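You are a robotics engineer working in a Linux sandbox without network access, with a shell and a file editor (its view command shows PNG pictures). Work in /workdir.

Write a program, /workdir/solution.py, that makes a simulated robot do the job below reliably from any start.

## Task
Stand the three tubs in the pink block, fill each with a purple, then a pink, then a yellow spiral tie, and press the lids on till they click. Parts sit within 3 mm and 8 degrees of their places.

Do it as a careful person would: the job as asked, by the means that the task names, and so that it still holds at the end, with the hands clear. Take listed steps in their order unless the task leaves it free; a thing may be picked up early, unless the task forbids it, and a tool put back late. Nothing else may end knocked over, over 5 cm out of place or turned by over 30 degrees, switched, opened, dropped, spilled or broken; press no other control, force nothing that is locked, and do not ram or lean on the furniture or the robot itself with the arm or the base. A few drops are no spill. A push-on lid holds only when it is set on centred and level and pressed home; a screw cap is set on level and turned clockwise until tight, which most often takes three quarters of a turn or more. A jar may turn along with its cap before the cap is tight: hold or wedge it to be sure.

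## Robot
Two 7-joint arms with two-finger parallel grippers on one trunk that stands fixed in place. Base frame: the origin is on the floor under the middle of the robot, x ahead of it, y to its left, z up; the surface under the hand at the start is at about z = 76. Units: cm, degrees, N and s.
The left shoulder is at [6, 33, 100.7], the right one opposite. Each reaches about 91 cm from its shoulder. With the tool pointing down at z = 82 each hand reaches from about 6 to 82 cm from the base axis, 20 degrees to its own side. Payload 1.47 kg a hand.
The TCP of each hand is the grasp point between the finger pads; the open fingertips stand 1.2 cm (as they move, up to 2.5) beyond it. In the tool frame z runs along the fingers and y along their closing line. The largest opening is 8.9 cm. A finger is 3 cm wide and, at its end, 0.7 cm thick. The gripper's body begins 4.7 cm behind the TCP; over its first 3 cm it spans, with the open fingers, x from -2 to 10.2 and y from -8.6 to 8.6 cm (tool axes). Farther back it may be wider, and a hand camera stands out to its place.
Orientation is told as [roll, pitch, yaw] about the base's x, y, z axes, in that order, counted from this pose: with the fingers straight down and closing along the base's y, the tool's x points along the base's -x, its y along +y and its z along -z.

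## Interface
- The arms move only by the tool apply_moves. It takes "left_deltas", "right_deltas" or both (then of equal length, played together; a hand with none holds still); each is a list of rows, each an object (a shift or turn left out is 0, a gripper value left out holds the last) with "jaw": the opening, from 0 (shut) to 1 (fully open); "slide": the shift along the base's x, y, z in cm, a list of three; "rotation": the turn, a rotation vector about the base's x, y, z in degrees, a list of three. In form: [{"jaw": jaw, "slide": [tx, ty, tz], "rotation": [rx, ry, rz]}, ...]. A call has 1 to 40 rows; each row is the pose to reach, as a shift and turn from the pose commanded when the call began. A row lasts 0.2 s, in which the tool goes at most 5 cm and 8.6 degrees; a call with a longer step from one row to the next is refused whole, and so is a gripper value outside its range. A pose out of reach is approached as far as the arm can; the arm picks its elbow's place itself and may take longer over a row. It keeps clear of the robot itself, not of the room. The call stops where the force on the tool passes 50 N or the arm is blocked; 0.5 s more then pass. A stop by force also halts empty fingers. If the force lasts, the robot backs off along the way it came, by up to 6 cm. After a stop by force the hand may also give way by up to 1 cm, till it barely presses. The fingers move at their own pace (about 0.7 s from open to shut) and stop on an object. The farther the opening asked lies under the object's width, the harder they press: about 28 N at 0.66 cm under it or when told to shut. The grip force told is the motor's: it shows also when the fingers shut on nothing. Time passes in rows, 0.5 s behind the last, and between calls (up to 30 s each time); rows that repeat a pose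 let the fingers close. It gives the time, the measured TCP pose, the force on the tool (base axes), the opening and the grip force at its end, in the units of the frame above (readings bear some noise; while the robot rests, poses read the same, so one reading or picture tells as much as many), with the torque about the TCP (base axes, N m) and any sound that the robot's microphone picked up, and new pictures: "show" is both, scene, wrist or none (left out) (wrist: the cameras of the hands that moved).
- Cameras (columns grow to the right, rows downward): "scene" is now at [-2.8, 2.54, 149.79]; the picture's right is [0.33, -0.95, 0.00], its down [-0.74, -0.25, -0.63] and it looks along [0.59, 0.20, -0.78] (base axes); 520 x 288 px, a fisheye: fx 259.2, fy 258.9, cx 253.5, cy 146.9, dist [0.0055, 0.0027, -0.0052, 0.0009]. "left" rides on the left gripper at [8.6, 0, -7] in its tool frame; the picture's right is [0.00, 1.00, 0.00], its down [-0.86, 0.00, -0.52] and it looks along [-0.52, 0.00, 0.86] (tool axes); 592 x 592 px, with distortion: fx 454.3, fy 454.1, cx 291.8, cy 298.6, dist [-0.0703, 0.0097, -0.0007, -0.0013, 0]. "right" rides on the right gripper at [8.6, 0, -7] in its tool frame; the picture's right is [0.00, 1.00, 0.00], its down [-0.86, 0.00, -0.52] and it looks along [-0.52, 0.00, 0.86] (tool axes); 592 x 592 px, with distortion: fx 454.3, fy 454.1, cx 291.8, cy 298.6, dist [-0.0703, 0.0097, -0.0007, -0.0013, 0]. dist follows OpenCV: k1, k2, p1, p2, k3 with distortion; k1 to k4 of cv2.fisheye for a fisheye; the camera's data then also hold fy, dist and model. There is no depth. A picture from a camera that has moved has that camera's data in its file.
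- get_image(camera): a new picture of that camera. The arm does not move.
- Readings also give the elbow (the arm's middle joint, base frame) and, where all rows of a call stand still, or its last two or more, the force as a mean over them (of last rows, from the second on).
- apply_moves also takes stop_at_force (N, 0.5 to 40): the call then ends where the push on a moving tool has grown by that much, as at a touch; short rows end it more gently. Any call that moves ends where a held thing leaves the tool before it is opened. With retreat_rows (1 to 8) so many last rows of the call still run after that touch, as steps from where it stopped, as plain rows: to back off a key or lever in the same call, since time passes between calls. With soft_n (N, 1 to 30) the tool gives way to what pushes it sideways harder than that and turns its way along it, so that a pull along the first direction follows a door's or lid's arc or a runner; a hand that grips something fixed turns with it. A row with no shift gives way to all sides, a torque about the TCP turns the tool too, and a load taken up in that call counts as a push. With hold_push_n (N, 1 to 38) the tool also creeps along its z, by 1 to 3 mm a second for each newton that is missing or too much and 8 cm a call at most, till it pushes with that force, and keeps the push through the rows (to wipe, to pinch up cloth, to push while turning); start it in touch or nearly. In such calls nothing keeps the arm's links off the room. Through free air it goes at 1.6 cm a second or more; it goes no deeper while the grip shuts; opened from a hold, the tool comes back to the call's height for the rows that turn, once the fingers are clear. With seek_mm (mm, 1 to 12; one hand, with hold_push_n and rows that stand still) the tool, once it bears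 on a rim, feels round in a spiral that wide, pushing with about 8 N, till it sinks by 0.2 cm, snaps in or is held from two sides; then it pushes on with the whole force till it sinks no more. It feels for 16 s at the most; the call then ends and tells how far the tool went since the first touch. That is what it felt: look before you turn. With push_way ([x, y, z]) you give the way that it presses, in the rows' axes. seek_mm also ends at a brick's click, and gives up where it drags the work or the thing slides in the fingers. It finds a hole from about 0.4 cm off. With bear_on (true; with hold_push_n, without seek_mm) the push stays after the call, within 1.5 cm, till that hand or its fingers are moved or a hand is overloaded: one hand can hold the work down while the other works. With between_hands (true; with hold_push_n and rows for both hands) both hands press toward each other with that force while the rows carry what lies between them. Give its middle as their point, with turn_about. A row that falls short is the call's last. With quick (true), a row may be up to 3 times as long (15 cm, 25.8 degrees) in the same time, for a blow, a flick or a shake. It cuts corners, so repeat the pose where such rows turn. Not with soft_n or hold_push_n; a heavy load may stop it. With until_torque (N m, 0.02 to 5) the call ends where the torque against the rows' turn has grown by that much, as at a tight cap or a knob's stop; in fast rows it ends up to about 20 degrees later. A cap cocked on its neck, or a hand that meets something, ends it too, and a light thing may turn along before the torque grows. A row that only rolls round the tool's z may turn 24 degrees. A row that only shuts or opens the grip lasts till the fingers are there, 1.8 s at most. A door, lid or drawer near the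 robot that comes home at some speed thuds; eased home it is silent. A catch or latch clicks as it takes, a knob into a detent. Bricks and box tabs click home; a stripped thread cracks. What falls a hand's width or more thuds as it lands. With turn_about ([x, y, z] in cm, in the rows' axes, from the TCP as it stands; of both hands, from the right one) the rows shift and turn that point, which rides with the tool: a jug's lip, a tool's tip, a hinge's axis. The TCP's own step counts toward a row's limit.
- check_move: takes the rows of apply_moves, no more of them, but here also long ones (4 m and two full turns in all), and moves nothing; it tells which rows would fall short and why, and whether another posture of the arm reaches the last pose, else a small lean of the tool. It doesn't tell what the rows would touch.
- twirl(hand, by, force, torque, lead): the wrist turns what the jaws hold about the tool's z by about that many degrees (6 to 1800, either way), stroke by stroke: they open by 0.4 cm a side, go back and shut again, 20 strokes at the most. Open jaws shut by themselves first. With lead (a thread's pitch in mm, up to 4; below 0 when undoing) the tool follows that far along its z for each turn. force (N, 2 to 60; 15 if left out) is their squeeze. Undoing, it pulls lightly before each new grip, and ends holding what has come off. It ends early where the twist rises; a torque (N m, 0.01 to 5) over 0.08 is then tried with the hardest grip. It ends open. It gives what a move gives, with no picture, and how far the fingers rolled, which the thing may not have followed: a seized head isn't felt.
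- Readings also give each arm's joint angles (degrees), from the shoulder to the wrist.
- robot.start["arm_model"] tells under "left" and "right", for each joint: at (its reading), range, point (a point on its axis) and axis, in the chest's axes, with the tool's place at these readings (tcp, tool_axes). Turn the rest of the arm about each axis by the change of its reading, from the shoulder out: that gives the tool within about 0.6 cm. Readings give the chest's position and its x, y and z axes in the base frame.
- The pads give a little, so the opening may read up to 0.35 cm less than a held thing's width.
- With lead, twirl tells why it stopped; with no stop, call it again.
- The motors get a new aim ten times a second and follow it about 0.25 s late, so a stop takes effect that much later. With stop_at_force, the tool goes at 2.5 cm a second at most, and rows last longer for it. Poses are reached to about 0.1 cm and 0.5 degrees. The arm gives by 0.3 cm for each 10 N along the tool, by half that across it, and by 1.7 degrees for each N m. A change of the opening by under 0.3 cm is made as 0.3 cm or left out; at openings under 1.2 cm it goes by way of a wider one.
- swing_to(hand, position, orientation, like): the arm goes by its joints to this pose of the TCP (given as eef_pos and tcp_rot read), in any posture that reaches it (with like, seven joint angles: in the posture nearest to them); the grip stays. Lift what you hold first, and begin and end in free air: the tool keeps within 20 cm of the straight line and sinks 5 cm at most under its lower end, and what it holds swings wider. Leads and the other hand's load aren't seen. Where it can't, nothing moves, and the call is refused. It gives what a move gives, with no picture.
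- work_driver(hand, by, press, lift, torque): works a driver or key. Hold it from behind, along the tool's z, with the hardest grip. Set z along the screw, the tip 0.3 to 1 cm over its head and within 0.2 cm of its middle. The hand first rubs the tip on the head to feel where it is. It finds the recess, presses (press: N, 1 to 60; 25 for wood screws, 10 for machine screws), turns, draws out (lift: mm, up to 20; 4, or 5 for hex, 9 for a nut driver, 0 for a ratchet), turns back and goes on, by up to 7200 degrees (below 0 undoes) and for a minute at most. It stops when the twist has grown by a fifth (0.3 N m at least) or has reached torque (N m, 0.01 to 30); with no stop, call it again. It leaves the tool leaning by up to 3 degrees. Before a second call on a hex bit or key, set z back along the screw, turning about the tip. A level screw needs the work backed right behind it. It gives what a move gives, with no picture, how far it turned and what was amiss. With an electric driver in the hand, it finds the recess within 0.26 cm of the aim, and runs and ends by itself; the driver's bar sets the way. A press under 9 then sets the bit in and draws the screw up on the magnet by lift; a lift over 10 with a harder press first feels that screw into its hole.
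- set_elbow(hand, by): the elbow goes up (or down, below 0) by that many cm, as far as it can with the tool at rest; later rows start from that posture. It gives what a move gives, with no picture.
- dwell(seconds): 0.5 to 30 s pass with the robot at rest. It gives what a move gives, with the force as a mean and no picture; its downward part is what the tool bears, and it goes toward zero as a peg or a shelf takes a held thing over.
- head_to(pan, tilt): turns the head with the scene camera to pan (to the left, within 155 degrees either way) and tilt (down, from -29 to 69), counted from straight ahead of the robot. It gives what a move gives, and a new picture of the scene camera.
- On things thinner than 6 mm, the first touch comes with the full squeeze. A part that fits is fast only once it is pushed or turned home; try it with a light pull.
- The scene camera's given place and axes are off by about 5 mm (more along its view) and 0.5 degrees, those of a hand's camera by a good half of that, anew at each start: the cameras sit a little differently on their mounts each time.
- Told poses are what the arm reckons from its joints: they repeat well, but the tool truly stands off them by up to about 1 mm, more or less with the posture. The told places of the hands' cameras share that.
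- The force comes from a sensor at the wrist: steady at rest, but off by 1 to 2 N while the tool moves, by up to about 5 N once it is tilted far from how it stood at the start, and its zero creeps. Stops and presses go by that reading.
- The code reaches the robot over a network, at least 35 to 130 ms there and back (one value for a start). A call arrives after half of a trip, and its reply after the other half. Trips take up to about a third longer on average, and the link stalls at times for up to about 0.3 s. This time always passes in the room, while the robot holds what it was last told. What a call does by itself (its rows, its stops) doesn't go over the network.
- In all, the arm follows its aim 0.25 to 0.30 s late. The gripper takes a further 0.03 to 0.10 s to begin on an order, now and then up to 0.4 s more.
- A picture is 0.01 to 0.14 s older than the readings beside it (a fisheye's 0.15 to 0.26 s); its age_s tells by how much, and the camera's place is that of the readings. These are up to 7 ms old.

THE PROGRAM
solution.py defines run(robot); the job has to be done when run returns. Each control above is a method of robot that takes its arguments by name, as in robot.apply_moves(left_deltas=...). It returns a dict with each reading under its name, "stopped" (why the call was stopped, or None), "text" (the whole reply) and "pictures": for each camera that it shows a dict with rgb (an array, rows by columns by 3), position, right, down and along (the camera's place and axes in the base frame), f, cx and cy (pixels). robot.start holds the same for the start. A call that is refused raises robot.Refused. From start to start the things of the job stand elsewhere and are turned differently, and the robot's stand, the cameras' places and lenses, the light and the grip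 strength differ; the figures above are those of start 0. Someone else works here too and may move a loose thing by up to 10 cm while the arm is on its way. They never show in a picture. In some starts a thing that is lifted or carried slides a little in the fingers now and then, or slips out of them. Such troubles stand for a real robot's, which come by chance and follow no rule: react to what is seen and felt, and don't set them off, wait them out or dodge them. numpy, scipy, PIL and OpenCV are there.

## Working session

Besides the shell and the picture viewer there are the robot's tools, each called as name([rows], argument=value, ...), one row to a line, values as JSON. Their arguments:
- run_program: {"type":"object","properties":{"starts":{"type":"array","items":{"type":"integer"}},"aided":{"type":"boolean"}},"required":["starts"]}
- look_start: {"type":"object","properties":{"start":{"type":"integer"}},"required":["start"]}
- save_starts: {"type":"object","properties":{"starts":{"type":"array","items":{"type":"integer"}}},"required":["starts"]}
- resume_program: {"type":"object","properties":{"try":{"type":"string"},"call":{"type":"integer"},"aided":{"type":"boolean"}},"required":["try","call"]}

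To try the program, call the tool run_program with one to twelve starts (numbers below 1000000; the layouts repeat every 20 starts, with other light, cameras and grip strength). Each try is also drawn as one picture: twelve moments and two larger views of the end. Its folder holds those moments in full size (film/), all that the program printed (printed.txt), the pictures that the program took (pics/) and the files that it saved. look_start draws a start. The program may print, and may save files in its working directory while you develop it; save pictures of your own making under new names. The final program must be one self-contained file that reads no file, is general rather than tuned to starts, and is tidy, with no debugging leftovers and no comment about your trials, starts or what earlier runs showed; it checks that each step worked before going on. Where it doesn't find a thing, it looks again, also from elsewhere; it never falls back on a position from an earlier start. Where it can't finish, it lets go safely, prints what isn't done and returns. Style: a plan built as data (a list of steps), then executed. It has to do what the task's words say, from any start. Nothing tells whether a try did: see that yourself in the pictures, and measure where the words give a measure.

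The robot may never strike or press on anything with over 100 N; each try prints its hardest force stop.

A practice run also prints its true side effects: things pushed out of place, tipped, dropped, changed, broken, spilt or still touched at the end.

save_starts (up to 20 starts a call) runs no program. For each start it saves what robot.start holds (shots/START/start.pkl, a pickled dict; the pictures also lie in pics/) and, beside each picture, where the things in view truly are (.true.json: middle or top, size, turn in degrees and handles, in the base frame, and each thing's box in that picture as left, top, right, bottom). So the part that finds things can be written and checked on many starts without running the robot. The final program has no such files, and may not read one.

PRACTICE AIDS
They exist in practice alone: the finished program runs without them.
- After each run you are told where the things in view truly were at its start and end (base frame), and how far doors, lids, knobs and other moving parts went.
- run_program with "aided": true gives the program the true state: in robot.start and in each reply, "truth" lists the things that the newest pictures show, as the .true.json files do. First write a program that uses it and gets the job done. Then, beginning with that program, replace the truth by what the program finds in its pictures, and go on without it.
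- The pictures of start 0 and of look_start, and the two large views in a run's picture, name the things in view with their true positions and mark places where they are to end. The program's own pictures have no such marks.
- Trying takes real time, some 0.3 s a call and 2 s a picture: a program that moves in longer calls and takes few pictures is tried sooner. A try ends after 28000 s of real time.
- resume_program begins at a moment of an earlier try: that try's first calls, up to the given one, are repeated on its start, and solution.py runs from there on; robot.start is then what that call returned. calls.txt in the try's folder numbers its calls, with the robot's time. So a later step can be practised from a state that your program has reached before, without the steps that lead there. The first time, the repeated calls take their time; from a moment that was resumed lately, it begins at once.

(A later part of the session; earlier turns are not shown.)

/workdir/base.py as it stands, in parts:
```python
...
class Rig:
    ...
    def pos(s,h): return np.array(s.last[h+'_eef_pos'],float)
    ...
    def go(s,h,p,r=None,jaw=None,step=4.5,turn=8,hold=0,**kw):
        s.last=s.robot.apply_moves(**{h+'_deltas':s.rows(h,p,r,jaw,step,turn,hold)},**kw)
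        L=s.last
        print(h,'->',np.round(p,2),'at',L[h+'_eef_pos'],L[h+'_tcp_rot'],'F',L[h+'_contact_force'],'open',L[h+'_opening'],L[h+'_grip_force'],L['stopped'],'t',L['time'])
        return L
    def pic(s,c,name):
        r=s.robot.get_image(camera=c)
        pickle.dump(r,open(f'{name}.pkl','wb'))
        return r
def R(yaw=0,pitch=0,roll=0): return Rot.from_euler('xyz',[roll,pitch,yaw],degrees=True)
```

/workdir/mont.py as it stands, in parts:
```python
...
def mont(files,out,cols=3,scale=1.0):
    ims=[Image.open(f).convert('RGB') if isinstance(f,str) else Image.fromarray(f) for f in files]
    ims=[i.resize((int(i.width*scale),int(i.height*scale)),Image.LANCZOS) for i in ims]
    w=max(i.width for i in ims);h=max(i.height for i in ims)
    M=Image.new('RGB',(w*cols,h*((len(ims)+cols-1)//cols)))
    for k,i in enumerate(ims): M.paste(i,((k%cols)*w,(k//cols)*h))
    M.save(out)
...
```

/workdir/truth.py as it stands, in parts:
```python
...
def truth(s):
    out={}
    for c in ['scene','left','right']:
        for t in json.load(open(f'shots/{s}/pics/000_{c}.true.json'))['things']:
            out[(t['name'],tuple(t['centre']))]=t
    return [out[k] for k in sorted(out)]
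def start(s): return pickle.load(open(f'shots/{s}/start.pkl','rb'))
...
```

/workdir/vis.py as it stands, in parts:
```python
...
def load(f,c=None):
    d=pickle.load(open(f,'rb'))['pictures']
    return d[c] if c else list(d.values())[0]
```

View /tmp/m.png

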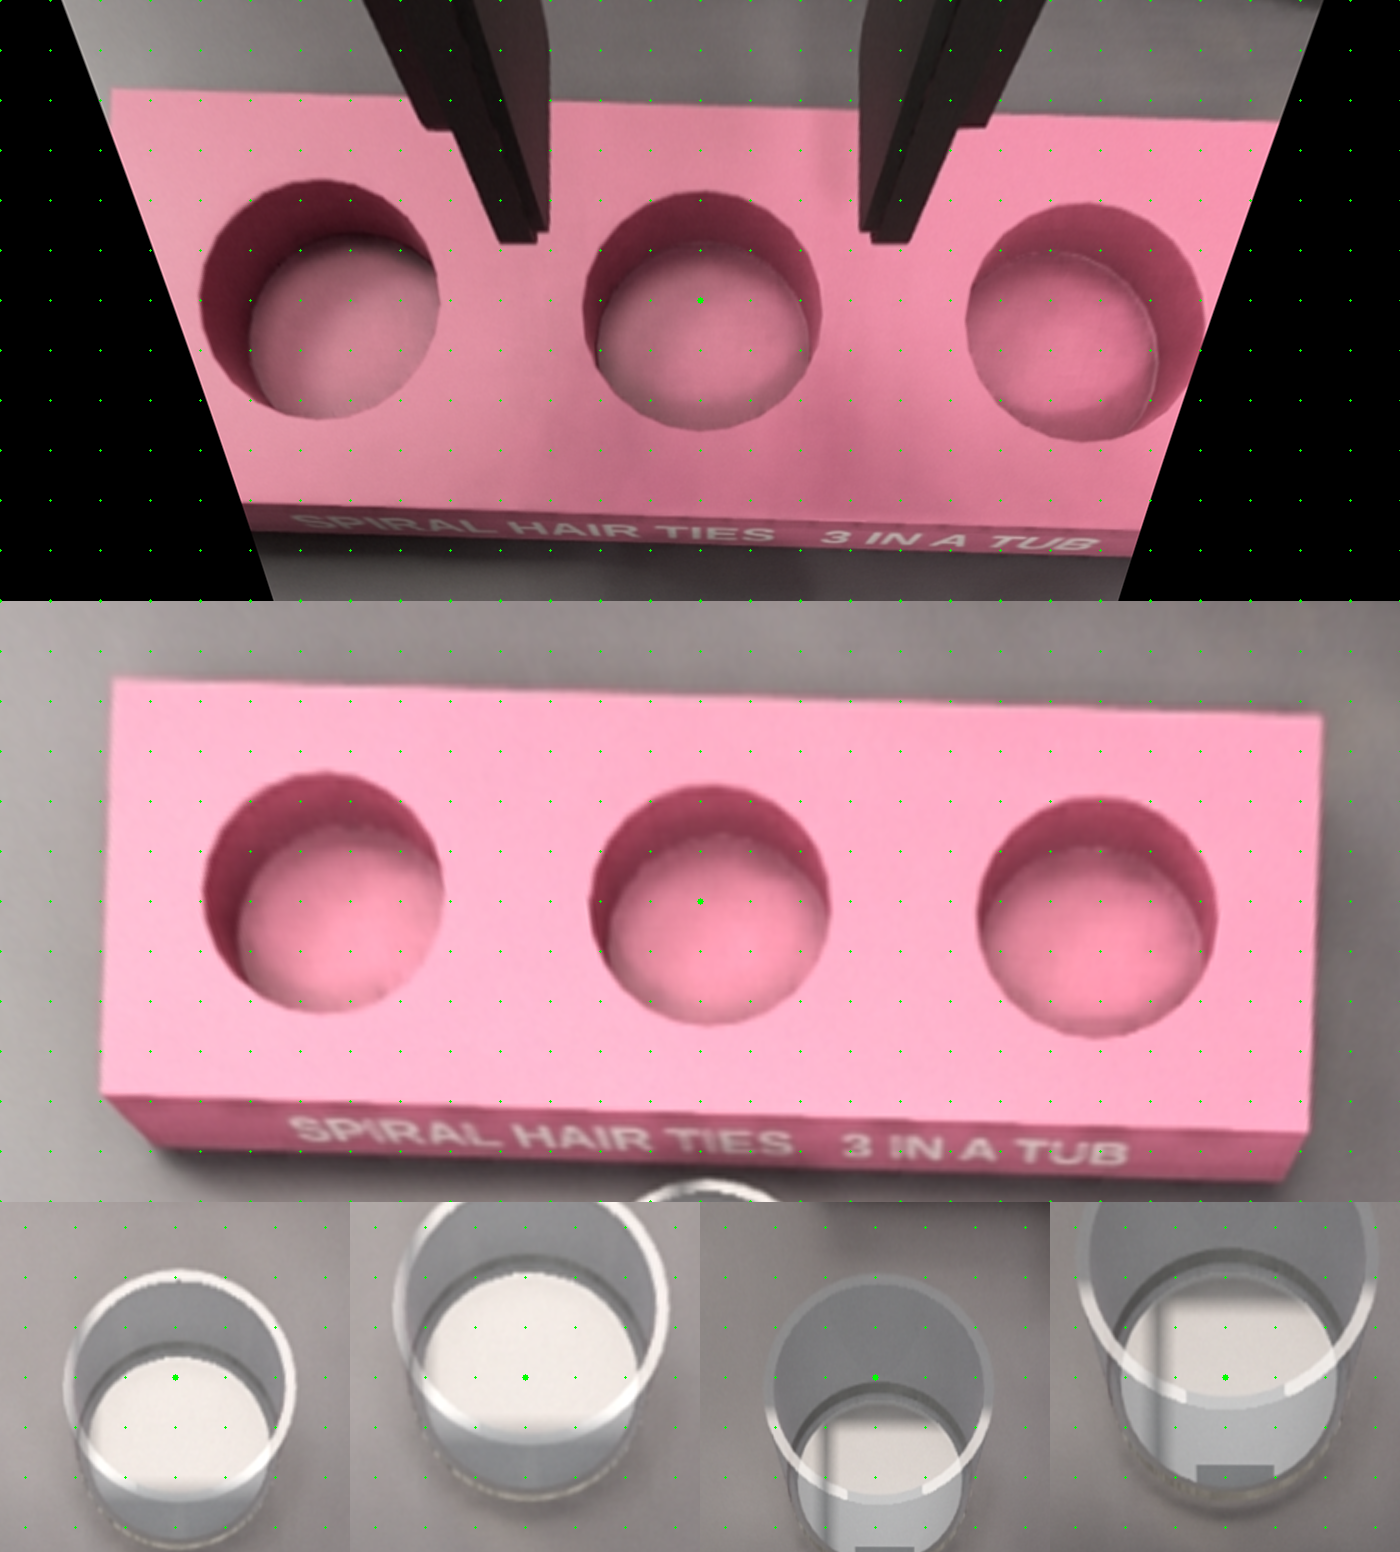

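```bash
cd /workdir; cat >> base.py <<'E'
def tip(w): return 1.2+np.sqrt(5.5**2-(3.5465-(8.9-w)/2)**2)-4.204
def J(w): return float(np.clip(w/8.88,0,1))
def near(r,p,d=4):
    for t in r['truth']:
        if np.hypot(*(np.array(t['centre'][:2])-p[:2]))<d: print('   TRUE',t['name'],t['centre'],t['size'],'tilt',t['tilt'],t['foot_top_z'],'yaw',t['yaw'])
def extra(r):
    for l in r['text'].split('\n'):
        if not l.startswith(('left_','right_','chest','head','time')) and 'joints allow' not in l: print('   TEXT',l)
E
cat base.py > solution.py; cat >> solution.py <<'E'
def run(robot):
    g=Rig(robot); h='left'
    a=np.radians(-2); u=np.array([-np.sin(a),np.cos(a)])
    S=np.array([59.4,19.1])
    def look(n,p):
        r=g.pic(h,n); near(r,np.array(p)); return r
    g.go('right',[35,-35,110])
    T=[47,29.5]
    g.go(h,T+[86],R(0),jaw=J(6.5))
    g.go(h,T+[80.2],R(0),step=1.5)
    g.go(h,T+[80.2],R(0),jaw=J(4.3),hold=3); extra(g.last)
    look('tubgrip',T)
    g.go(h,T+[84],R(0),step=1.5)
    g.go(h,[*S,83],R(0),step=3)
    g.go(h,[*S,82.6],R(0))
    g.go(h,[*S,82.6],R(0))
    look('tubover',S)
    g.go(h,[*S,80.5],R(0),step=0.25,stop_at_force=3); extra(g.last)
    look('tubin',S)
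    g.go(h,g.pos(h),jaw=J(5.6),hold=2); extra(g.last)
    g.go(h,[*S,88],R(0),step=2)
    look('tubdone',S)
    for i,(T,yaw) in enumerate([([50.4,50.9],30),([43.7,52.1],40),([46.5,-6.6],-20)]):
        g.go(h,T+[88],R(yaw),jaw=J(5.0))
        look(f'tie{i}see',T)
        z=76.6+tip(3.5)
        g.go(h,T+[z+2],R(yaw),step=2)
        g.go(h,T+[z],R(yaw),step=1)
        g.go(h,T+[z],R(yaw),jaw=J(3.3),hold=3); extra(g.last)
        look(f'tie{i}grip',T)
        g.go(h,T+[88],R(yaw),step=2); extra(g.last)
        g.go(h,[*S,88],R(0),step=4); extra(g.last)
        z=80.4+0.15+tip(3.5)
        g.go(h,[*S,z+1],R(0),step=2)
        g.go(h,[*S,z],R(0),step=1)
        look(f'tie{i}over',S)
        g.go(h,g.pos(h),jaw=J(4.4),hold=2); extra(g.last)
        look(f'tie{i}drop',S)
        g.go(h,[*S,88],R(0),step=2)
    T=[34.2,20.7]
    g.go(h,T+[88],R(0),jaw=J(7))
    look('lidsee',T)
    z=76.25+tip(5.3)
    g.go(h,T+[z+2],R(0),step=2)
    g.go(h,T+[z],R(0),step=1)
    g.go(h,T+[z],R(0),jaw=J(5.0),hold=3); extra(g.last)
    look('lidgrip',T)
    g.go(h,T+[85],R(0),step=2)
    g.go(h,[*S,85],R(0),step=4)
    g.go(h,[*S,83.5],R(0),step=1)
    look('lidover',S)
    g.go(h,[*S,81],R(0),step=0.25,stop_at_force=3); extra(g.last)
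    look('lidon',S)
    g.go(h,g.pos(h),hold=10,hold_push_n=20); extra(g.last)
    look('lidpress',S)
    g.go(h,g.pos(h),jaw=J(6.2),hold=2); extra(g.last)
    g.go(h,[*S,85],R(0),step=1)
    look('lidoff',S)
    g.go(h,[*S,84],R(0),jaw=J(2.5),hold=3)
    g.go(h,[*S,81],R(0),step=0.25,stop_at_force=28); extra(g.last)
    look('lidpress2',S)
    g.go(h,[*S,88],R(0),step=1)
    look('liddone',S)
E
```

```text
(no output)
```

run_program(starts=[0], aided=true)

```text
start 0: the program ran to its end; ended at 96 s after 79 calls; force stops 0; side effects: none; picture: runs/004_start0/film.png
truly, at the start (base frame, cm): counter display block middle [59.4, 19.1, 77.0], turned -92.0 degrees; tie tub middle [47.0, 29.5, 77.8], turned 99.0 degrees; spiral hair tie middle [50.4, 50.9, 76.9], turned 92.0 degrees; spiral hair tie middle [53.3, -6.6, 76.9], turned 116.0 degrees; tie tub middle [50.6, 18.9, 77.8], turned -98.0 degrees; spiral hair tie middle [44.4, -13.1, 76.9], turned 139.0 degrees; spiral hair tie middle [43.7, 52.1, 76.9], turned 149.0 degrees; spiral hair tie middle [55.4, -13.1, 76.9], turned 173.0 degrees; tie tub middle [48.9, 11.6, 77.8], turned -90.0 degrees; spiral hair tie middle [53.7, 56.8, 76.9], turned 172.0 degrees; spiral hair tie middle [49.9, -17.1, 76.9], turned -164.0 degrees; spiral hair tie middle [46.5, -6.6, 76.9], turned -147.0 degrees; tub lid middle [37.4, 38.6, 76.6], turned 0.0 degrees; tub lid middle [34.2, 20.7, 76.6], turned -170.0 degrees; tub lid middle [35.5, 7.9, 76.6], turned -168.0 degrees; second spiral tie basin middle [49.9, -11.3, 79.0], turned -81.0 degrees
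truly, at the end (base frame, cm): counter display block middle [59.4, 19.1, 77.0], turned -92.0 degrees; tie tub middle [59.4, 19.2, 78.4], turned 98.0 degrees; spiral hair tie middle [53.3, -6.6, 76.9], turned 116.0 degrees; tie tub middle [50.6, 18.9, 77.8], turned -98.0 degrees; spiral hair tie middle [44.4, -13.1, 76.9], turned 139.0 degrees; spiral hair tie middle [55.4, -13.0, 76.9], turned 173.0 degrees; tie tub middle [48.9, 11.6, 77.8], turned -90.0 degrees; spiral hair tie middle [49.9, -17.1, 76.9], turned -164.0 degrees; tub lid middle [37.4, 38.6, 76.6], turned 0.0 degrees; tub lid middle [59.4, 19.2, 80.0], turned -173.0 degrees; tub lid middle [35.5, 7.9, 76.6], turned -168.0 degrees; leaflet middle [79.0, 13.0, 89.3], turned -100.0 degrees; second spiral tie basin middle [49.9, -11.3, 79.0], turned -81.0 degrees; first spiral tie basin middle [48.1, 55.8, 79.0], turned -87.0 degrees
76.6, 80.2] yaw 98.0
   TRUE spiral hair tie [59.5, 19.1, 77.4] [3.7, 3.6, 0.9] tilt 0 [77.0, 77.9] yaw 67.0
   TRUE spiral hair tie [59.5, 18.9, 78.4] [3.7, 3.6, 0.9] tilt 0 [77.9, 78.8] yaw 106.0
   TRUE spiral hair tie [59.5, 19.1, 79.3] [3.7, 3.6, 0.9] tilt 0 [78.8, 79.7] yaw -128.0
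   TRUE tub lid [59.5, 19.0, 80.1] [5.5, 5.4, 1.2] tilt 0 [79.5, 80.7] yaw -173.0
left -> [59.6  19.02 80.27] at [59.62, 19.01, 80.2] [0.0, -0.4, 0.0] F [0.0, -0.1, 0.0] open 6.24 0.0 None t 87.9
left -> [59.4 19.1 85. ] at [59.14, 19.22, 83.91] [0.1, 0.4, 0.0] F [0.2, -0.2, -0.1] open 6.24 0.0 None t 89.5
   TRUE counter display block [59.4, 19.1, 77.0] [24.4, 8.4, 2.0] tilt 0 [76.0, 78.0] yaw -92.0
   TRUE tie tub [59.4, 19.0, 78.4] [4.7, 4.6, 3.6] tilt 0 [76.6, 80.2] yaw 98.0
   TRUE spiral hair tie [59.5, 19.1, 77.5] [3.7, 3.6, 0.9] tilt 0 [77.0, 77.9] yaw 67.0
   TRUE spiral hair tie [59.5, 19.1, 79.3] [3.7, 3.6, 0.9] tilt 0 [78.8, 79.8] yaw -128.0
   TRUE tub lid [59.5, 19.0, 80.1] [5.5, 5.4, 1.2] tilt 0 [79.5, 80.7] yaw -173.0
left -> [59.4 19.1 84. ] at [59.45, 19.07, 83.96] [-0.2, -0.1, 0.0] F [-0.1, 0.1, -0.1] open 2.56 0.1 None t 91.0
left -> [59.4 19.1 81. ] at [59.48, 19.08, 83.16] [0.3, 0.0, -0.2] F [0.4, 0.0, 2.3] open 2.52 0.0 stopped in row 11 (left hand): the force on the tool changed by as much as was asked; the commanded pose now lies on the row's line, as far along as the tool got t 93.8
   TEXT heard: snap
   TEXT stopped in row 11 (left hand): the force on the tool changed by as much as was asked; the commanded pose now lies on the row's line, as far along as the tool got
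   TRUE counter display block [59.4, 19.1, 77.0] [24.4, 8.4, 2.0] tilt 0 [76.0, 78.0] yaw -92.0
   TRUE tie tub [59.4, 19.2, 78.4] [4.7, 4.6, 3.6] tilt 0 [76.6, 80.2] yaw 98.0
   TRUE spiral hair tie [59.5, 19.2, 77.4] [3.7, 3.6, 0.9] tilt 0 [77.0, 77.9] yaw 68.0
   TRUE spiral hair tie [59.5, 19.2, 79.3] [3.7, 3.6, 0.9] tilt 0 [78.8, 79.8] yaw -128.0
   TRUE tub lid [59.4, 19.2, 80.0] [5.5, 5.4, 1.2] tilt 0 [79.4, 80.6] yaw -173.0
left -> [59.4 19.1 88. ] at [59.35, 19.2, 87.92] [0.0, -0.1, 0.4] F [0.1, -0.1, -0.4] open 2.56 0.0 None t 95.5
   TRUE counter display block [59.4, 19.1, 77.0] [24.4, 8.4, 2.0] tilt 0 [76.0, 78.0] yaw -92.0
   TRUE tie tub [59.4, 19.2, 78.4] [4.7, 4.6, 3.6] tilt 0 [76.6, 80.2] yaw 98.0
   TRUE spiral hair tie [59.5, 19.2, 79.3] [3.7, 3.6, 0.9] tilt 0 [78.8, 79.8] yaw -128.0
   TRUE tub lid [59.4, 19.2, 80.0] [5.5, 5.4, 1.2] tilt 0 [79.4, 80.6] yaw -173.0
```

```bash
cd /workdir; grep -v "TRUE counter" runs/004_start0/printed.txt | sed 's/\[3.7, 3.6, 0.9\]//; s/spiral hair //; s/; the commanded pose.*got//' | cut -c1-170 | head -100; python3 -c "
from vis import *; from mont import mont
n='tubgrip tubover tubin tubdone tie0see tie0grip tie0over tie0drop tie2drop lidover lidpress liddone'.split()
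mont([load(f'runs/004_start0/{k}.pkl')['rgb'] for k in n],'/tmp/m.png',4,0.75)"
```

```text
right -> [ 35 -35 110] at [35.03, -35.01, 110.02] [0.0, 0.0, 0.0] F [0.1, 0.0, 0.1] open 8.88 0.1 None t 2.8
left -> [47.  29.5 86. ] at [46.96, 29.42, 86.01] [0.1, 0.3, 0.0] F [-0.1, -1.1, 0.1] open 6.49 0.0 None t 4.7
left -> [47.  29.5 80.2] at [47.03, 29.49, 80.21] [0.0, 0.0, 0.0] F [-0.1, -0.1, 0.1] open 6.49 0.1 None t 6.1
left -> [47.  29.5 80.2] at [47.01, 29.51, 80.22] [0.2, -0.5, 0.0] F [0.0, -0.3, 0.6] open 4.64 10.7 None t 8.0
   TRUE tie tub [47.0, 29.5, 77.8] [4.7, 4.6, 3.6] tilt 0 [76.0, 79.6] yaw 100.0
left -> [47.  29.5 84. ] at [47.01, 29.56, 83.92] [-0.1, 0.3, 0.0] F [-0.3, -0.2, -0.2] open 4.64 11.2 None t 9.3
left -> [59.4 19.1 83. ] at [59.48, 19.09, 83.06] [0.0, 0.0, 0.0] F [0.5, 0.2, 0.0] open 4.64 10.8 None t 11.2
left -> [59.4 19.1 82.6] at [59.32, 19.12, 82.56] [-0.1, 0.0, 0.0] F [-0.1, -0.2, -0.3] open 4.64 10.5 None t 12.1
left -> [59.4 19.1 82.6] at [59.44, 19.06, 82.67] [-0.1, 0.0, 0.0] F [-0.1, -0.1, -0.3] open 4.64 10.7 None t 12.9
   TRUE tie tub [59.4, 19.1, 80.2] [4.7, 4.6, 3.6] tilt 0 [78.4, 82.0] yaw 100.0
left -> [59.4 19.1 80.5] at [59.4, 19.13, 80.83] [-0.1, 0.0, 0.0] F [0.0, 0.0, 0.1] open 4.64 11.0 stopped in row 9 (left hand): the force on the tool changed by as much 
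   TEXT stopped in row 9 (left hand): the force on the tool changed by as much as was asked
   TRUE tie tub [59.4, 19.1, 78.4] [4.7, 4.6, 3.6] tilt 0 [76.6, 80.2] yaw 100.0
left -> [59.4  19.13 80.83] at [59.39, 19.13, 80.83] [-0.1, 0.0, 0.0] F [0.0, -0.1, -0.3] open 5.56 0.0 None t 17.2
left -> [59.4 19.1 88. ] at [59.36, 19.14, 87.99] [-0.1, -0.1, 0.0] F [0.0, 0.0, -0.3] open 5.56 0.0 None t 18.6
   TRUE tie tub [59.4, 19.1, 78.4] [4.7, 4.6, 3.6] tilt 0 [76.6, 80.2] yaw 100.0
left -> [50.4 50.9 88. ] at [50.38, 50.85, 87.93] [0.1, -0.1, 30.1] F [0.2, -0.2, -0.2] open 4.96 0.1 None t 21.9
   TRUE tie [50.4, 50.9, 76.9]  tilt 0 [76.4, 77.3] yaw 92.0
left -> [50.4  50.9  81.03] at [50.46, 50.94, 81.1] [0.1, -0.1, 30.1] F [-0.1, -0.2, -0.5] open 4.96 0.1 None t 24.2
left -> [50.4  50.9  79.03] at [50.42, 50.85, 79.02] [0.0, 0.0, 29.6] F [0.0, 0.3, 0.4] open 4.96 0.1 None t 25.4
left -> [50.4  50.9  79.03] at [50.38, 50.91, 78.99] [0.0, 0.0, 30.1] F [-0.2, -0.3, 0.0] open 3.67 11.1 None t 26.9
   TRUE tie [50.4, 50.9, 76.9]  tilt 0 [76.4, 77.3] yaw 95.0
left -> [50.4 50.9 88. ] at [50.37, 50.95, 88.1] [0.0, 0.0, 30.1] F [0.0, -0.3, -0.5] open 3.67 11.0 None t 28.6
left -> [59.4 19.1 88. ] at [59.38, 19.04, 87.88] [0.0, 0.2, 0.0] F [-0.1, -0.7, -0.3] open 3.67 10.7 None t 31.1
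left -> [59.4  19.1  83.98] at [59.39, 19.1, 84.03] [0.0, 0.0, 0.0] F [-0.1, -0.4, 0.2] open 3.67 10.7 None t 32.2
left -> [59.4  19.1  82.98] at [59.43, 19.15, 83.0] [0.0, 0.0, 0.0] F [-0.1, 0.0, 0.0] open 3.67 10.8 None t 33.2
   TRUE tie tub [59.4, 19.1, 78.4] [4.7, 4.6, 3.6] tilt 0 [76.6, 80.2] yaw 100.0
   TRUE tie [59.4, 19.2, 80.9]  tilt 0 [80.4, 81.3] yaw 65.0
left -> [59.43 19.15 83.  ] at [59.41, 19.14, 83.0] [0.0, 0.0, 0.0] F [-0.1, -0.1, -0.1] open 4.41 0.1 None t 34.7
   TRUE tie tub [59.4, 19.1, 78.4] [4.7, 4.6, 3.6] tilt 0 [76.6, 80.2] yaw 100.0
   TRUE tie [59.4, 19.1, 77.5]  tilt 0 [77.0, 77.9] yaw 69.0
left -> [59.4 19.1 88. ] at [59.4, 19.08, 88.09] [0.0, -0.1, 0.0] F [-0.1, -0.1, -0.3] open 4.41 0.1 None t 36.2
left -> [43.7 52.1 88. ] at [43.72, 52.1, 87.92] [-0.2, 0.1, 40.2] F [0.0, -0.2, 0.0] open 5.0 0.0 None t 38.6
   TRUE tie [43.9, 51.8, 76.9]  tilt 0 [76.4, 77.3] yaw 150.0
left -> [43.7  52.1  81.03] at [43.7, 52.1, 80.96] [0.3, 0.1, 39.7] F [-0.1, -0.1, 0.0] open 5.0 0.0 None t 40.1
left -> [43.7  52.1  79.03] at [43.71, 52.12, 79.11] [-0.1, 0.2, 40.1] F [0.1, -0.2, 0.0] open 5.0 0.0 None t 41.1
left -> [43.7  52.1  79.03] at [43.71, 52.11, 79.09] [-0.2, -0.3, 40.1] F [-0.4, -0.6, 2.8] open 3.57 8.2 None t 42.6
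   TRUE tie [43.7, 52.1, 76.9]  tilt 0 [76.4, 77.3] yaw 148.0
left -> [43.7 52.1 88. ] at [43.68, 52.13, 87.89] [0.0, 0.0, 40.1] F [-0.2, 0.2, -0.6] open 3.57 8.3 None t 44.3
left -> [59.4 19.1 88. ] at [59.48, 19.09, 87.99] [0.2, 0.2, -0.1] F [0.5, -0.6, 0.0] open 3.57 8.1 None t 46.9
left -> [59.4  19.1  83.98] at [59.23, 19.07, 83.99] [-0.1, -0.3, -0.1] F [-0.3, 0.2, -0.3] open 3.57 7.9 None t 48.2
left -> [59.4  19.1  82.98] at [59.5, 19.05, 82.95] [0.2, 0.2, -0.1] F [0.0, -0.3, -0.2] open 3.57 8.7 None t 49.2
   TRUE tie tub [59.4, 19.1, 78.4] [4.7, 4.6, 3.6] tilt 0 [76.6, 80.2] yaw 100.0
   TRUE tie [59.4, 19.1, 77.5]  tilt 0 [77.0, 77.9] yaw 69.0
   TRUE tie [59.5, 19.1, 80.8]  tilt 1 [80.3, 81.2] yaw 108.0
left -> [59.5  19.05 82.95] at [59.52, 19.06, 82.99] [0.2, 0.2, -0.1] F [0.1, -0.4, 0.0] open 4.43 0.0 None t 50.7
   TRUE tie tub [59.4, 19.1, 78.4] [4.7, 4.6, 3.6] tilt 0 [76.6, 80.2] yaw 100.0
   TRUE tie [59.4, 19.1, 77.5]  tilt 0 [77.0, 77.9] yaw 69.0
   TRUE tie [59.5, 19.0, 78.4]  tilt 0 [77.9, 78.8] yaw 108.0
left -> [59.4 19.1 88. ] at [59.37, 19.09, 88.06] [-0.3, -0.1, 0.0] F [0.2, -0.1, 0.1] open 4.43 0.1 None t 52.0
left -> [46.5 -6.6 88. ] at [46.49, -6.56, 87.98] [0.4, 0.0, -19.9] F [-0.1, -0.1, -0.1] open 5.04 0.0 None t 54.1
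   TRUE tie [46.5, -6.6, 76.9]  tilt 0 [76.4, 77.3] yaw -147.0
left -> [46.5  -6.6  81.03] at [46.51, -6.63, 81.03] [0.0, -0.1, -20.0] F [-0.6, -0.1, -0.1] open 5.04 0.1 None t 55.6
left -> [46.5  -6.6  79.03] at [46.49, -6.55, 79.02] [0.0, -0.1, -20.0] F [-0.2, 0.1, -0.2] open 5.04 0.1 None t 56.7
left -> [46.5  -6.6  79.03] at [46.55, -6.67, 78.99] [-0.4, 0.3, -20.0] F [-0.2, -0.3, 0.1] open 3.72 13.5 None t 58.2
   TRUE tie [46.5, -6.7, 76.9]  tilt 0 [76.4, 77.4] yaw -147.0
left -> [46.5 -6.6 88. ] at [46.46, -6.54, 88.09] [0.3, -0.1, -19.9] F [0.3, 0.0, -0.7] open 3.72 13.6 None t 59.9
left -> [59.4 19.1 88. ] at [59.42, 19.08, 87.93] [-0.2, -0.2, 0.0] F [0.0, 0.0, -0.3] open 3.72 13.4 None t 62.9
left -> [59.4  19.1  83.98] at [59.42, 19.09, 84.03] [0.3, 0.1, 0.0] F [0.0, 0.1, -0.2] open 3.72 13.8 None t 64.8
left -> [59.4  19.1  82.98] at [59.39, 19.15, 82.98] [-0.2, -0.1, 0.0] F [0.0, 0.0, -0.2] open 3.72 13.8 None t 65.8
   TRUE tie tub [59.4, 19.1, 78.4] [4.7, 4.6, 3.6] tilt 0 [76.6, 80.2] yaw 100.0
   TRUE tie [59.4, 19.1, 77.5]  tilt 0 [77.0, 77.9] yaw 69.0
   TRUE tie [59.5, 19.0, 78.4]  tilt 0 [77.9, 78.8] yaw 108.0
   TRUE tie [59.4, 19.1, 80.9]  tilt 0 [80.4, 81.4] yaw -127.0
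left -> [59.39 19.15 82.98] at [59.39, 19.14, 82.97] [-0.1, -0.1, 0.0] F [-0.2, -0.1, 0.0] open 4.37 0.0 None t 67.3
   TRUE tie tub [59.4, 19.1, 78.4] [4.7, 4.6, 3.6] tilt 0 [76.6, 80.2] yaw 100.0
   TRUE tie [59.4, 19.1, 77.5]  tilt 0 [77.0, 77.9] yaw 69.0
   TRUE tie [59.5, 19.0, 78.4]  tilt 0 [77.9, 78.8] yaw 108.0
   TRUE tie [59.4, 19.1, 79.3]  tilt 0 [78.8, 79.8] yaw -127.0
left -> [59.4 19.1 88. ] at [59.34, 19.06, 87.99] [-0.1, -0.1, 0.0] F [-0.2, -0.1, -0.1] open 4.37 0.0 None t 68.8
left -> [34.2 20.7 88. ] at [34.19, 20.71, 87.92] [0.1, -0.1, 0.0] F [-0.6, 0.0, 0.0] open 7.03 0.1 None t 70.6
   TRUE tub lid [34.2, 20.7, 76.6] [5.5, 5.4, 1.2] tilt 0 [76.0, 77.2] yaw -170.0
left -> [34.2  20.7  80.46] at [34.28, 20.64, 80.52] [-0.2, 0.2, 0.0] F [-0.3, 0.1, -0.3] open 7.03 0.0 None t 72.9
left -> [34.2  20.7  78.46] at [34.17, 20.73, 78.42] [-0.1, 0.3, 0.0] F [0.0, 0.0, 0.0] open 7.03 0.0 None t 74.2
left -> [34.2  20.7  78.46] at [34.17, 20.62, 78.5] [0.0, -0.2, 0.0] F [0.1, -0.2, 0.0] open 5.48 16.2 None t 75.7
   TRUE tub lid [34.3, 20.6, 76.7] [5.5, 5.4, 1.2] tilt 0 [76.1, 77.4] yaw -170.0
left -> [34.2 20.7 85. ] at [34.24, 20.75, 85.03] [0.2, 0.1, -0.1] F [-0.1, 0.0, -0.5] open 5.48 16.7 None t 77.2
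left -> [59.4 19.1 85. ] at [59.39, 19.09, 84.92] [0.2, 0.1, -0.1] F [-0.7, -0.1, -0.3] open 5.48 16.4 None t 79.4
left -> [59.4 19.1 83.5] at [59.38, 19.11, 83.52] [-0.3, -0.1, 0.0] F [0.2, -0.1, -0.3] open 5.48 15.6 None t 80.4
   TRUE tie tub [59.4, 19.1, 78.4] [4.7, 4.6, 3.6] tilt 0 [76.6, 80.2] yaw 100.0
   TRUE tie [59.4, 19.1, 77.5]  tilt 0 [77.0, 77.9] yaw 69.0
   TRUE tie [59.5, 19.0, 78.4]  tilt 0 [77.9, 78.8] yaw 108.0
   TRUE tie [59.4, 19.1, 79.3]  tilt 0 [78.8, 79.8] yaw -127.0
   TRUE tub lid [59.5, 19.1, 81.7] [5.5, 5.4, 1.2] tilt 1 [81.1, 82.4] yaw -170.0
left -> [59.4 19.1 81. ] at [59.4, 19.08, 81.94] [-0.1, -0.1, 0.0] F [-0.5, 0.2, 0.9] open 5.48 16.3 stopped in row 9 (left hand): the force on the tool changed by as muc
   TEXT stopped in row 9 (left hand): the force on the tool changed by as much as was asked
   TRUE tie tub [59.4, 19.1, 78.4] [4.7, 4.6, 3.6] tilt 0 [76.6, 80.2] yaw 99.0
   TRUE tie [59.5, 19.1, 77.5]  tilt 0 [77.0, 77.9] yaw 69.0
   TRUE tie [59.5, 19.1, 79.3]  tilt 0 [78.8, 79.8] yaw -127.0
   TRUE tub lid [59.5, 19.1, 80.1] [5.5, 5.4, 1.2] tilt 1 [79.5, 80.8] yaw -170.0
left -> [59.4  19.08 81.94] at [59.6, 19.02, 80.27] [0.0, -0.4, 0.0] F [-4.2, 2.5, 20.1] open 5.44 15.0 None t 85.9
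   TRUE tie tub [59.4, 19.0, 78.4] [4.7, 4.6, 3.6] tilt 0 [76.6, 80.2] yaw 98.0
   TRUE tie [59.5, 19.1, 77.4]  tilt 0 [77.0, 77.9] yaw 67.0
   TRUE tie [59.5, 18.9, 78.4]  tilt 0 [77.9, 78.8] yaw 106.0
   TRUE tie [59.5, 19.1, 79.3]  tilt 0 [78.8, 79.7] yaw -128.0
   TRUE tub lid [59.5, 19.0, 80.1] [5.5, 5.4, 1.2] tilt 0 [79.5, 80.7] yaw -173.0
left -> [59.6  19.02 80.27] at [59.62, 19.01, 80.2] [0.0, -0.4, 0.0] F [0.0, -0.1, 0.0] open 6.24 0.0 None t 87.9
left -> [59.4 19.1 85. ] at [59.14, 19.22, 83.91] [0.1, 0.4, 0.0] F [0.2, -0.2, -0.1] open 6.24 0.0 None t 89.5
   TRUE tie tub [59.4, 19.0, 78.4] [4.7, 4.6, 3.6] tilt 0 [76.6, 80.2] yaw 98.0
   TRUE tie [59.5, 19.1, 77.5]  tilt 0 [77.0, 77.9] yaw 67.0
```

View /tmp/m.png

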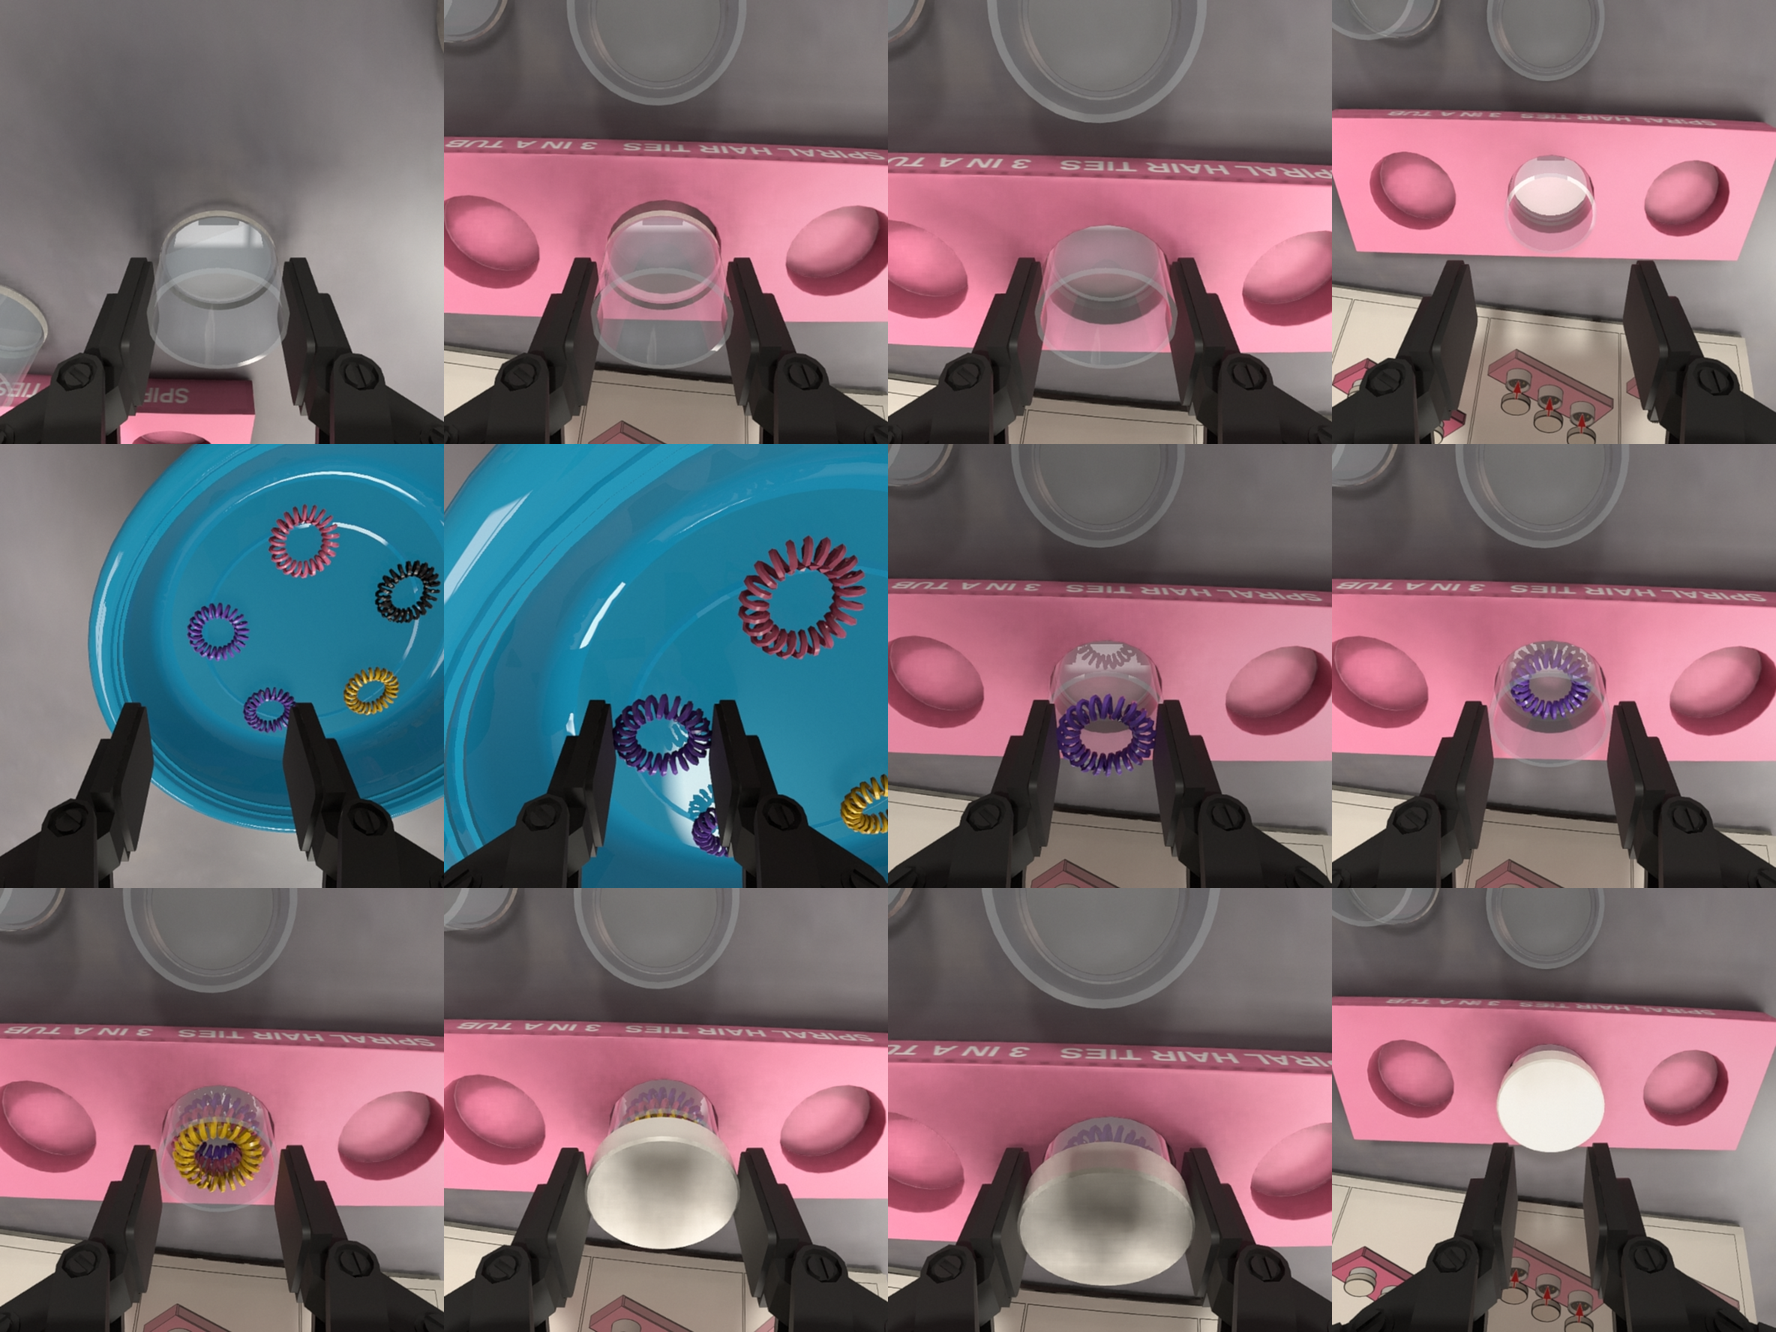

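save_starts(starts=[20,21,22,23,24,25,26,27,28,29,30,31,32,33,34,35,36,37,38,39])

```text
shots/20: start.pkl, pics/000_scene.true.json, pics/000_right.true.json, pics/000_left.true.json
shots/21: start.pkl, pics/000_scene.true.json, pics/000_right.true.json, pics/000_left.true.json
shots/22: start.pkl, pics/000_scene.true.json, pics/000_right.true.json, pics/000_left.true.json
shots/23: start.pkl, pics/000_scene.true.json, pics/000_right.true.json, pics/000_left.true.json
shots/24: start.pkl, pics/000_scene.true.json, pics/000_right.true.json, pics/000_left.true.json
shots/25: start.pkl, pics/000_scene.true.json, pics/000_right.true.json, pics/000_left.true.json
shots/26: start.pkl, pics/000_scene.true.json, pics/000_right.true.json, pics/000_left.true.json
shots/27: start.pkl, pics/000_scene.true.json, pics/000_right.true.json, pics/000_left.true.json
shots/28: start.pkl, pics/000_scene.true.json, pics/000_right.true.json, pics/000_left.true.json
shots/29: start.pkl, pics/000_scene.true.json, pics/000_right.true.json, pics/000_left.true.json
shots/30: start.pkl, pics/000_scene.true.json, pics/000_right.true.json, pics/000_left.true.json
shots/31: start.pkl, pics/000_scene.true.json, pics/000_right.true.json, pics/000_left.true.json
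shots/32: start.pkl, pics/000_scene.true.json, pics/000_right.true.json, pics/000_left.true.json
shots/33: start.pkl, pics/000_scene.true.json, pics/000_right.true.json, pics/000_left.true.json
shots/34: start.pkl, pics/000_scene.true.json, pics/000_right.true.json, pics/000_left.true.json
shots/35: start.pkl, pics/000_scene.true.json, pics/000_right.true.json, pics/000_left.true.json
shots/36: start.pkl, pics/000_scene.true.json, pics/000_right.true.json, pics/000_left.true.json
shots/37: start.pkl, pics/000_scene.true.json, pics/000_right.true.json, pics/000_left.true.json
shots/38: start.pkl, pics/000_scene.true.json, pics/000_right.true.json, pics/000_left.true.json
shots/39: start.pkl, pics/000_scene.true.json, pics/000_right.true.json, pics/000_left.true.json
```

save_starts(starts=[40,41,42,43,44,45,46,47,48,49,50,51,52,53,54,55,56,57,58,59])

```text
shots/40: start.pkl, pics/000_scene.true.json, pics/000_right.true.json, pics/000_left.true.json
shots/41: start.pkl, pics/000_scene.true.json, pics/000_right.true.json, pics/000_left.true.json
shots/42: start.pkl, pics/000_scene.true.json, pics/000_right.true.json, pics/000_left.true.json
shots/43: start.pkl, pics/000_scene.true.json, pics/000_right.true.json, pics/000_left.true.json
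shots/44: start.pkl, pics/000_scene.true.json, pics/000_right.true.json, pics/000_left.true.json
shots/45: start.pkl, pics/000_scene.true.json, pics/000_right.true.json, pics/000_left.true.json
shots/46: start.pkl, pics/000_scene.true.json, pics/000_right.true.json, pics/000_left.true.json
shots/47: start.pkl, pics/000_scene.true.json, pics/000_right.true.json, pics/000_left.true.json
shots/48: start.pkl, pics/000_scene.true.json, pics/000_right.true.json, pics/000_left.true.json
shots/49: start.pkl, pics/000_scene.true.json, pics/000_right.true.json, pics/000_left.true.json
shots/50: start.pkl, pics/000_scene.true.json, pics/000_right.true.json, pics/000_left.true.json
shots/51: start.pkl, pics/000_scene.true.json, pics/000_right.true.json, pics/000_left.true.json
shots/52: start.pkl, pics/000_scene.true.json, pics/000_right.true.json, pics/000_left.true.json
shots/53: start.pkl, pics/000_scene.true.json, pics/000_right.true.json, pics/000_left.true.json
shots/54: start.pkl, pics/000_scene.true.json, pics/000_right.true.json, pics/000_left.true.json
shots/55: start.pkl, pics/000_scene.true.json, pics/000_right.true.json, pics/000_left.true.json
shots/56: start.pkl, pics/000_scene.true.json, pics/000_right.true.json, pics/000_left.true.json
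shots/57: start.pkl, pics/000_scene.true.json, pics/000_right.true.json, pics/000_left.true.json
shots/58: start.pkl, pics/000_scene.true.json, pics/000_right.true.json, pics/000_left.true.json
shots/59: start.pkl, pics/000_scene.true.json, pics/000_right.true.json, pics/000_left.true.json
```

save_starts(starts=[60,61,62,63,64,65,66,67,68,69,70,71,72,73,74,75,76,77,78,79])

```text
shots/60: start.pkl, pics/000_scene.true.json, pics/000_right.true.json, pics/000_left.true.json
shots/61: start.pkl, pics/000_scene.true.json, pics/000_right.true.json, pics/000_left.true.json
shots/62: start.pkl, pics/000_scene.true.json, pics/000_right.true.json, pics/000_left.true.json
shots/63: start.pkl, pics/000_scene.true.json, pics/000_right.true.json, pics/000_left.true.json
shots/64: start.pkl, pics/000_scene.true.json, pics/000_right.true.json, pics/000_left.true.json
shots/65: start.pkl, pics/000_scene.true.json, pics/000_right.true.json, pics/000_left.true.json
shots/66: start.pkl, pics/000_scene.true.json, pics/000_right.true.json, pics/000_left.true.json
shots/67: start.pkl, pics/000_scene.true.json, pics/000_right.true.json, pics/000_left.true.json
shots/68: start.pkl, pics/000_scene.true.json, pics/000_right.true.json, pics/000_left.true.json
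shots/69: start.pkl, pics/000_scene.true.json, pics/000_right.true.json, pics/000_left.true.json
shots/70: start.pkl, pics/000_scene.true.json, pics/000_right.true.json, pics/000_left.true.json
shots/71: start.pkl, pics/000_scene.true.json, pics/000_right.true.json, pics/000_left.true.json
shots/72: start.pkl, pics/000_scene.true.json, pics/000_right.true.json, pics/000_left.true.json
shots/73: start.pkl, pics/000_scene.true.json, pics/000_right.true.json, pics/000_left.true.json
shots/74: start.pkl, pics/000_scene.true.json, pics/000_right.true.json, pics/000_left.true.json
shots/75: start.pkl, pics/000_scene.true.json, pics/000_right.true.json, pics/000_left.true.json
shots/76: start.pkl, pics/000_scene.true.json, pics/000_right.true.json, pics/000_left.true.json
shots/77: start.pkl, pics/000_scene.true.json, pics/000_right.true.json, pics/000_left.true.json
shots/78: start.pkl, pics/000_scene.true.json, pics/000_right.true.json, pics/000_left.true.json
shots/79: start.pkl, pics/000_scene.true.json, pics/000_right.true.json, pics/000_left.true.json
```

```bash
cd /workdir; python3 -c "
from vis import *; from truth import *
a=load('runs/003_start0/tub2.pkl')['rgb'][350:592,430:592]
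b=load('runs/004_start0/tubgrip.pkl')['rgb'][330:572,360:600]
im=np.hstack([a,b]).astype(float)
im=(255*np.clip(im/160,0,1)**0.6).astype(np.uint8)
Image.fromarray(im).resize((im.shape[1]*4,im.shape[0]*4),Image.BICUBIC).save('/tmp/m.png')
for s in [0,20,40,1,21]:
    d=start(s);print(s,[(t['centre']) for t in truth(s) if t['name'] in('tie tub','counter display block')],d['left_eef_pos'],[(p['f'],p['fy'],p['cx'],p['cy'],p['dist'].tolist(),p['rgb'].shape) for c,p in d['pictures'].items() if c=='left'])
for s in range(80):
  if any(t['name']=='leaflet' for t in truth(s)): print(s%20,[(t['centre'],t['yaw']) for t in truth(s) if t['name'] in('leaflet','counter display block')])
" | sort -u
```

```text
0 [([59.4, 19.1, 77.0], -92.0), ([79.0, 13.0, 89.3], -100.0)]
0 [[59.4, 19.1, 77.0], [47.0, 29.5, 77.8], [48.9, 11.6, 77.8], [50.6, 18.9, 77.8]] [39.51, 24.17, 109.63] [(454.3, 454.1, 291.8, 298.6, [-0.0703, 0.0097, -0.0007, -0.0013, 0.0], (592, 592, 3))]
1 [[55.7, 14.2, 77.0], [40.5, 28.8, 77.8], [45.1, 15.3, 77.8], [71.8, -12.3, 77.8]] [35.17, 17.29, 109.49] [(454.3, 454.1, 291.8, 298.6, [-0.0703, 0.0097, -0.0007, -0.0013, 0.0], (592, 592, 3))]
11 [([53.1, 12.4, 77.0], -93.0), ([74.3, 18.5, 89.3], -82.0)]
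12 [([58.2, 14.4, 77.0], -80.0), ([81.5, 12.5, 89.3], -92.0)]
13 [([53.4, 18.9, 77.0], -73.0), ([75.8, 12.2, 89.3], -84.0)]
14 [([63.7, 15.7, 77.0], -91.0), ([85.3, 22.3, 89.3], -85.0)]
16 [([54.3, 18.7, 77.0], -91.0), ([76.7, 12.7, 89.3], -81.0)]
18 [([51.0, 21.0, 77.0], -90.0), ([68.6, 11.7, 89.3], -85.0)]
2 [([55.1, 15.0, 77.0], -98.0), ([78.3, 16.6, 89.3], -102.0)]
20 [[59.4, 19.1, 77.0], [47.0, 29.5, 77.8], [48.9, 11.6, 77.8], [50.6, 18.9, 77.8]] [35.86, 15.5, 108.7] [(454.3, 454.1, 291.8, 298.6, [-0.0703, 0.0097, -0.0007, -0.0013, 0.0], (592, 592, 3))]
21 [[55.7, 14.2, 77.0], [40.5, 28.8, 77.8], [45.1, 15.3, 77.8], [71.8, -12.3, 77.8]] [41.98, 19.5, 101.57] [(454.3, 454.1, 291.8, 298.6, [-0.0703, 0.0097, -0.0007, -0.0013, 0.0], (592, 592, 3))]
3 [([52.6, 17.2, 77.0], -90.0), ([71.8, 17.8, 89.3], -81.0)]
40 [[59.4, 19.1, 77.0], [47.0, 29.5, 77.8], [48.9, 11.6, 77.8], [50.6, 18.9, 77.8]] [45.03, 28.72, 101.99] [(454.3, 454.1, 291.8, 298.6, [-0.0703, 0.0097, -0.0007, -0.0013, 0.0], (592, 592, 3))]
5 [([50.9, 15.1, 77.0], -91.0), ([68.0, 19.7, 89.3], -92.0)]
6 [([57.9, 11.9, 77.0], -91.0), ([79.4, 10.2, 89.3], -100.0)]
6 [([58.0, 11.9, 77.0], -91.0), ([79.4, 10.2, 89.3], -100.0)]
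7 [([58.1, 17.9, 77.0], -84.0), ([75.4, 25.6, 89.3], -88.0)]
8 [([52.9, 15.1, 77.0], 81.0), ([76.6, 15.2, 89.3], -77.0)]
```

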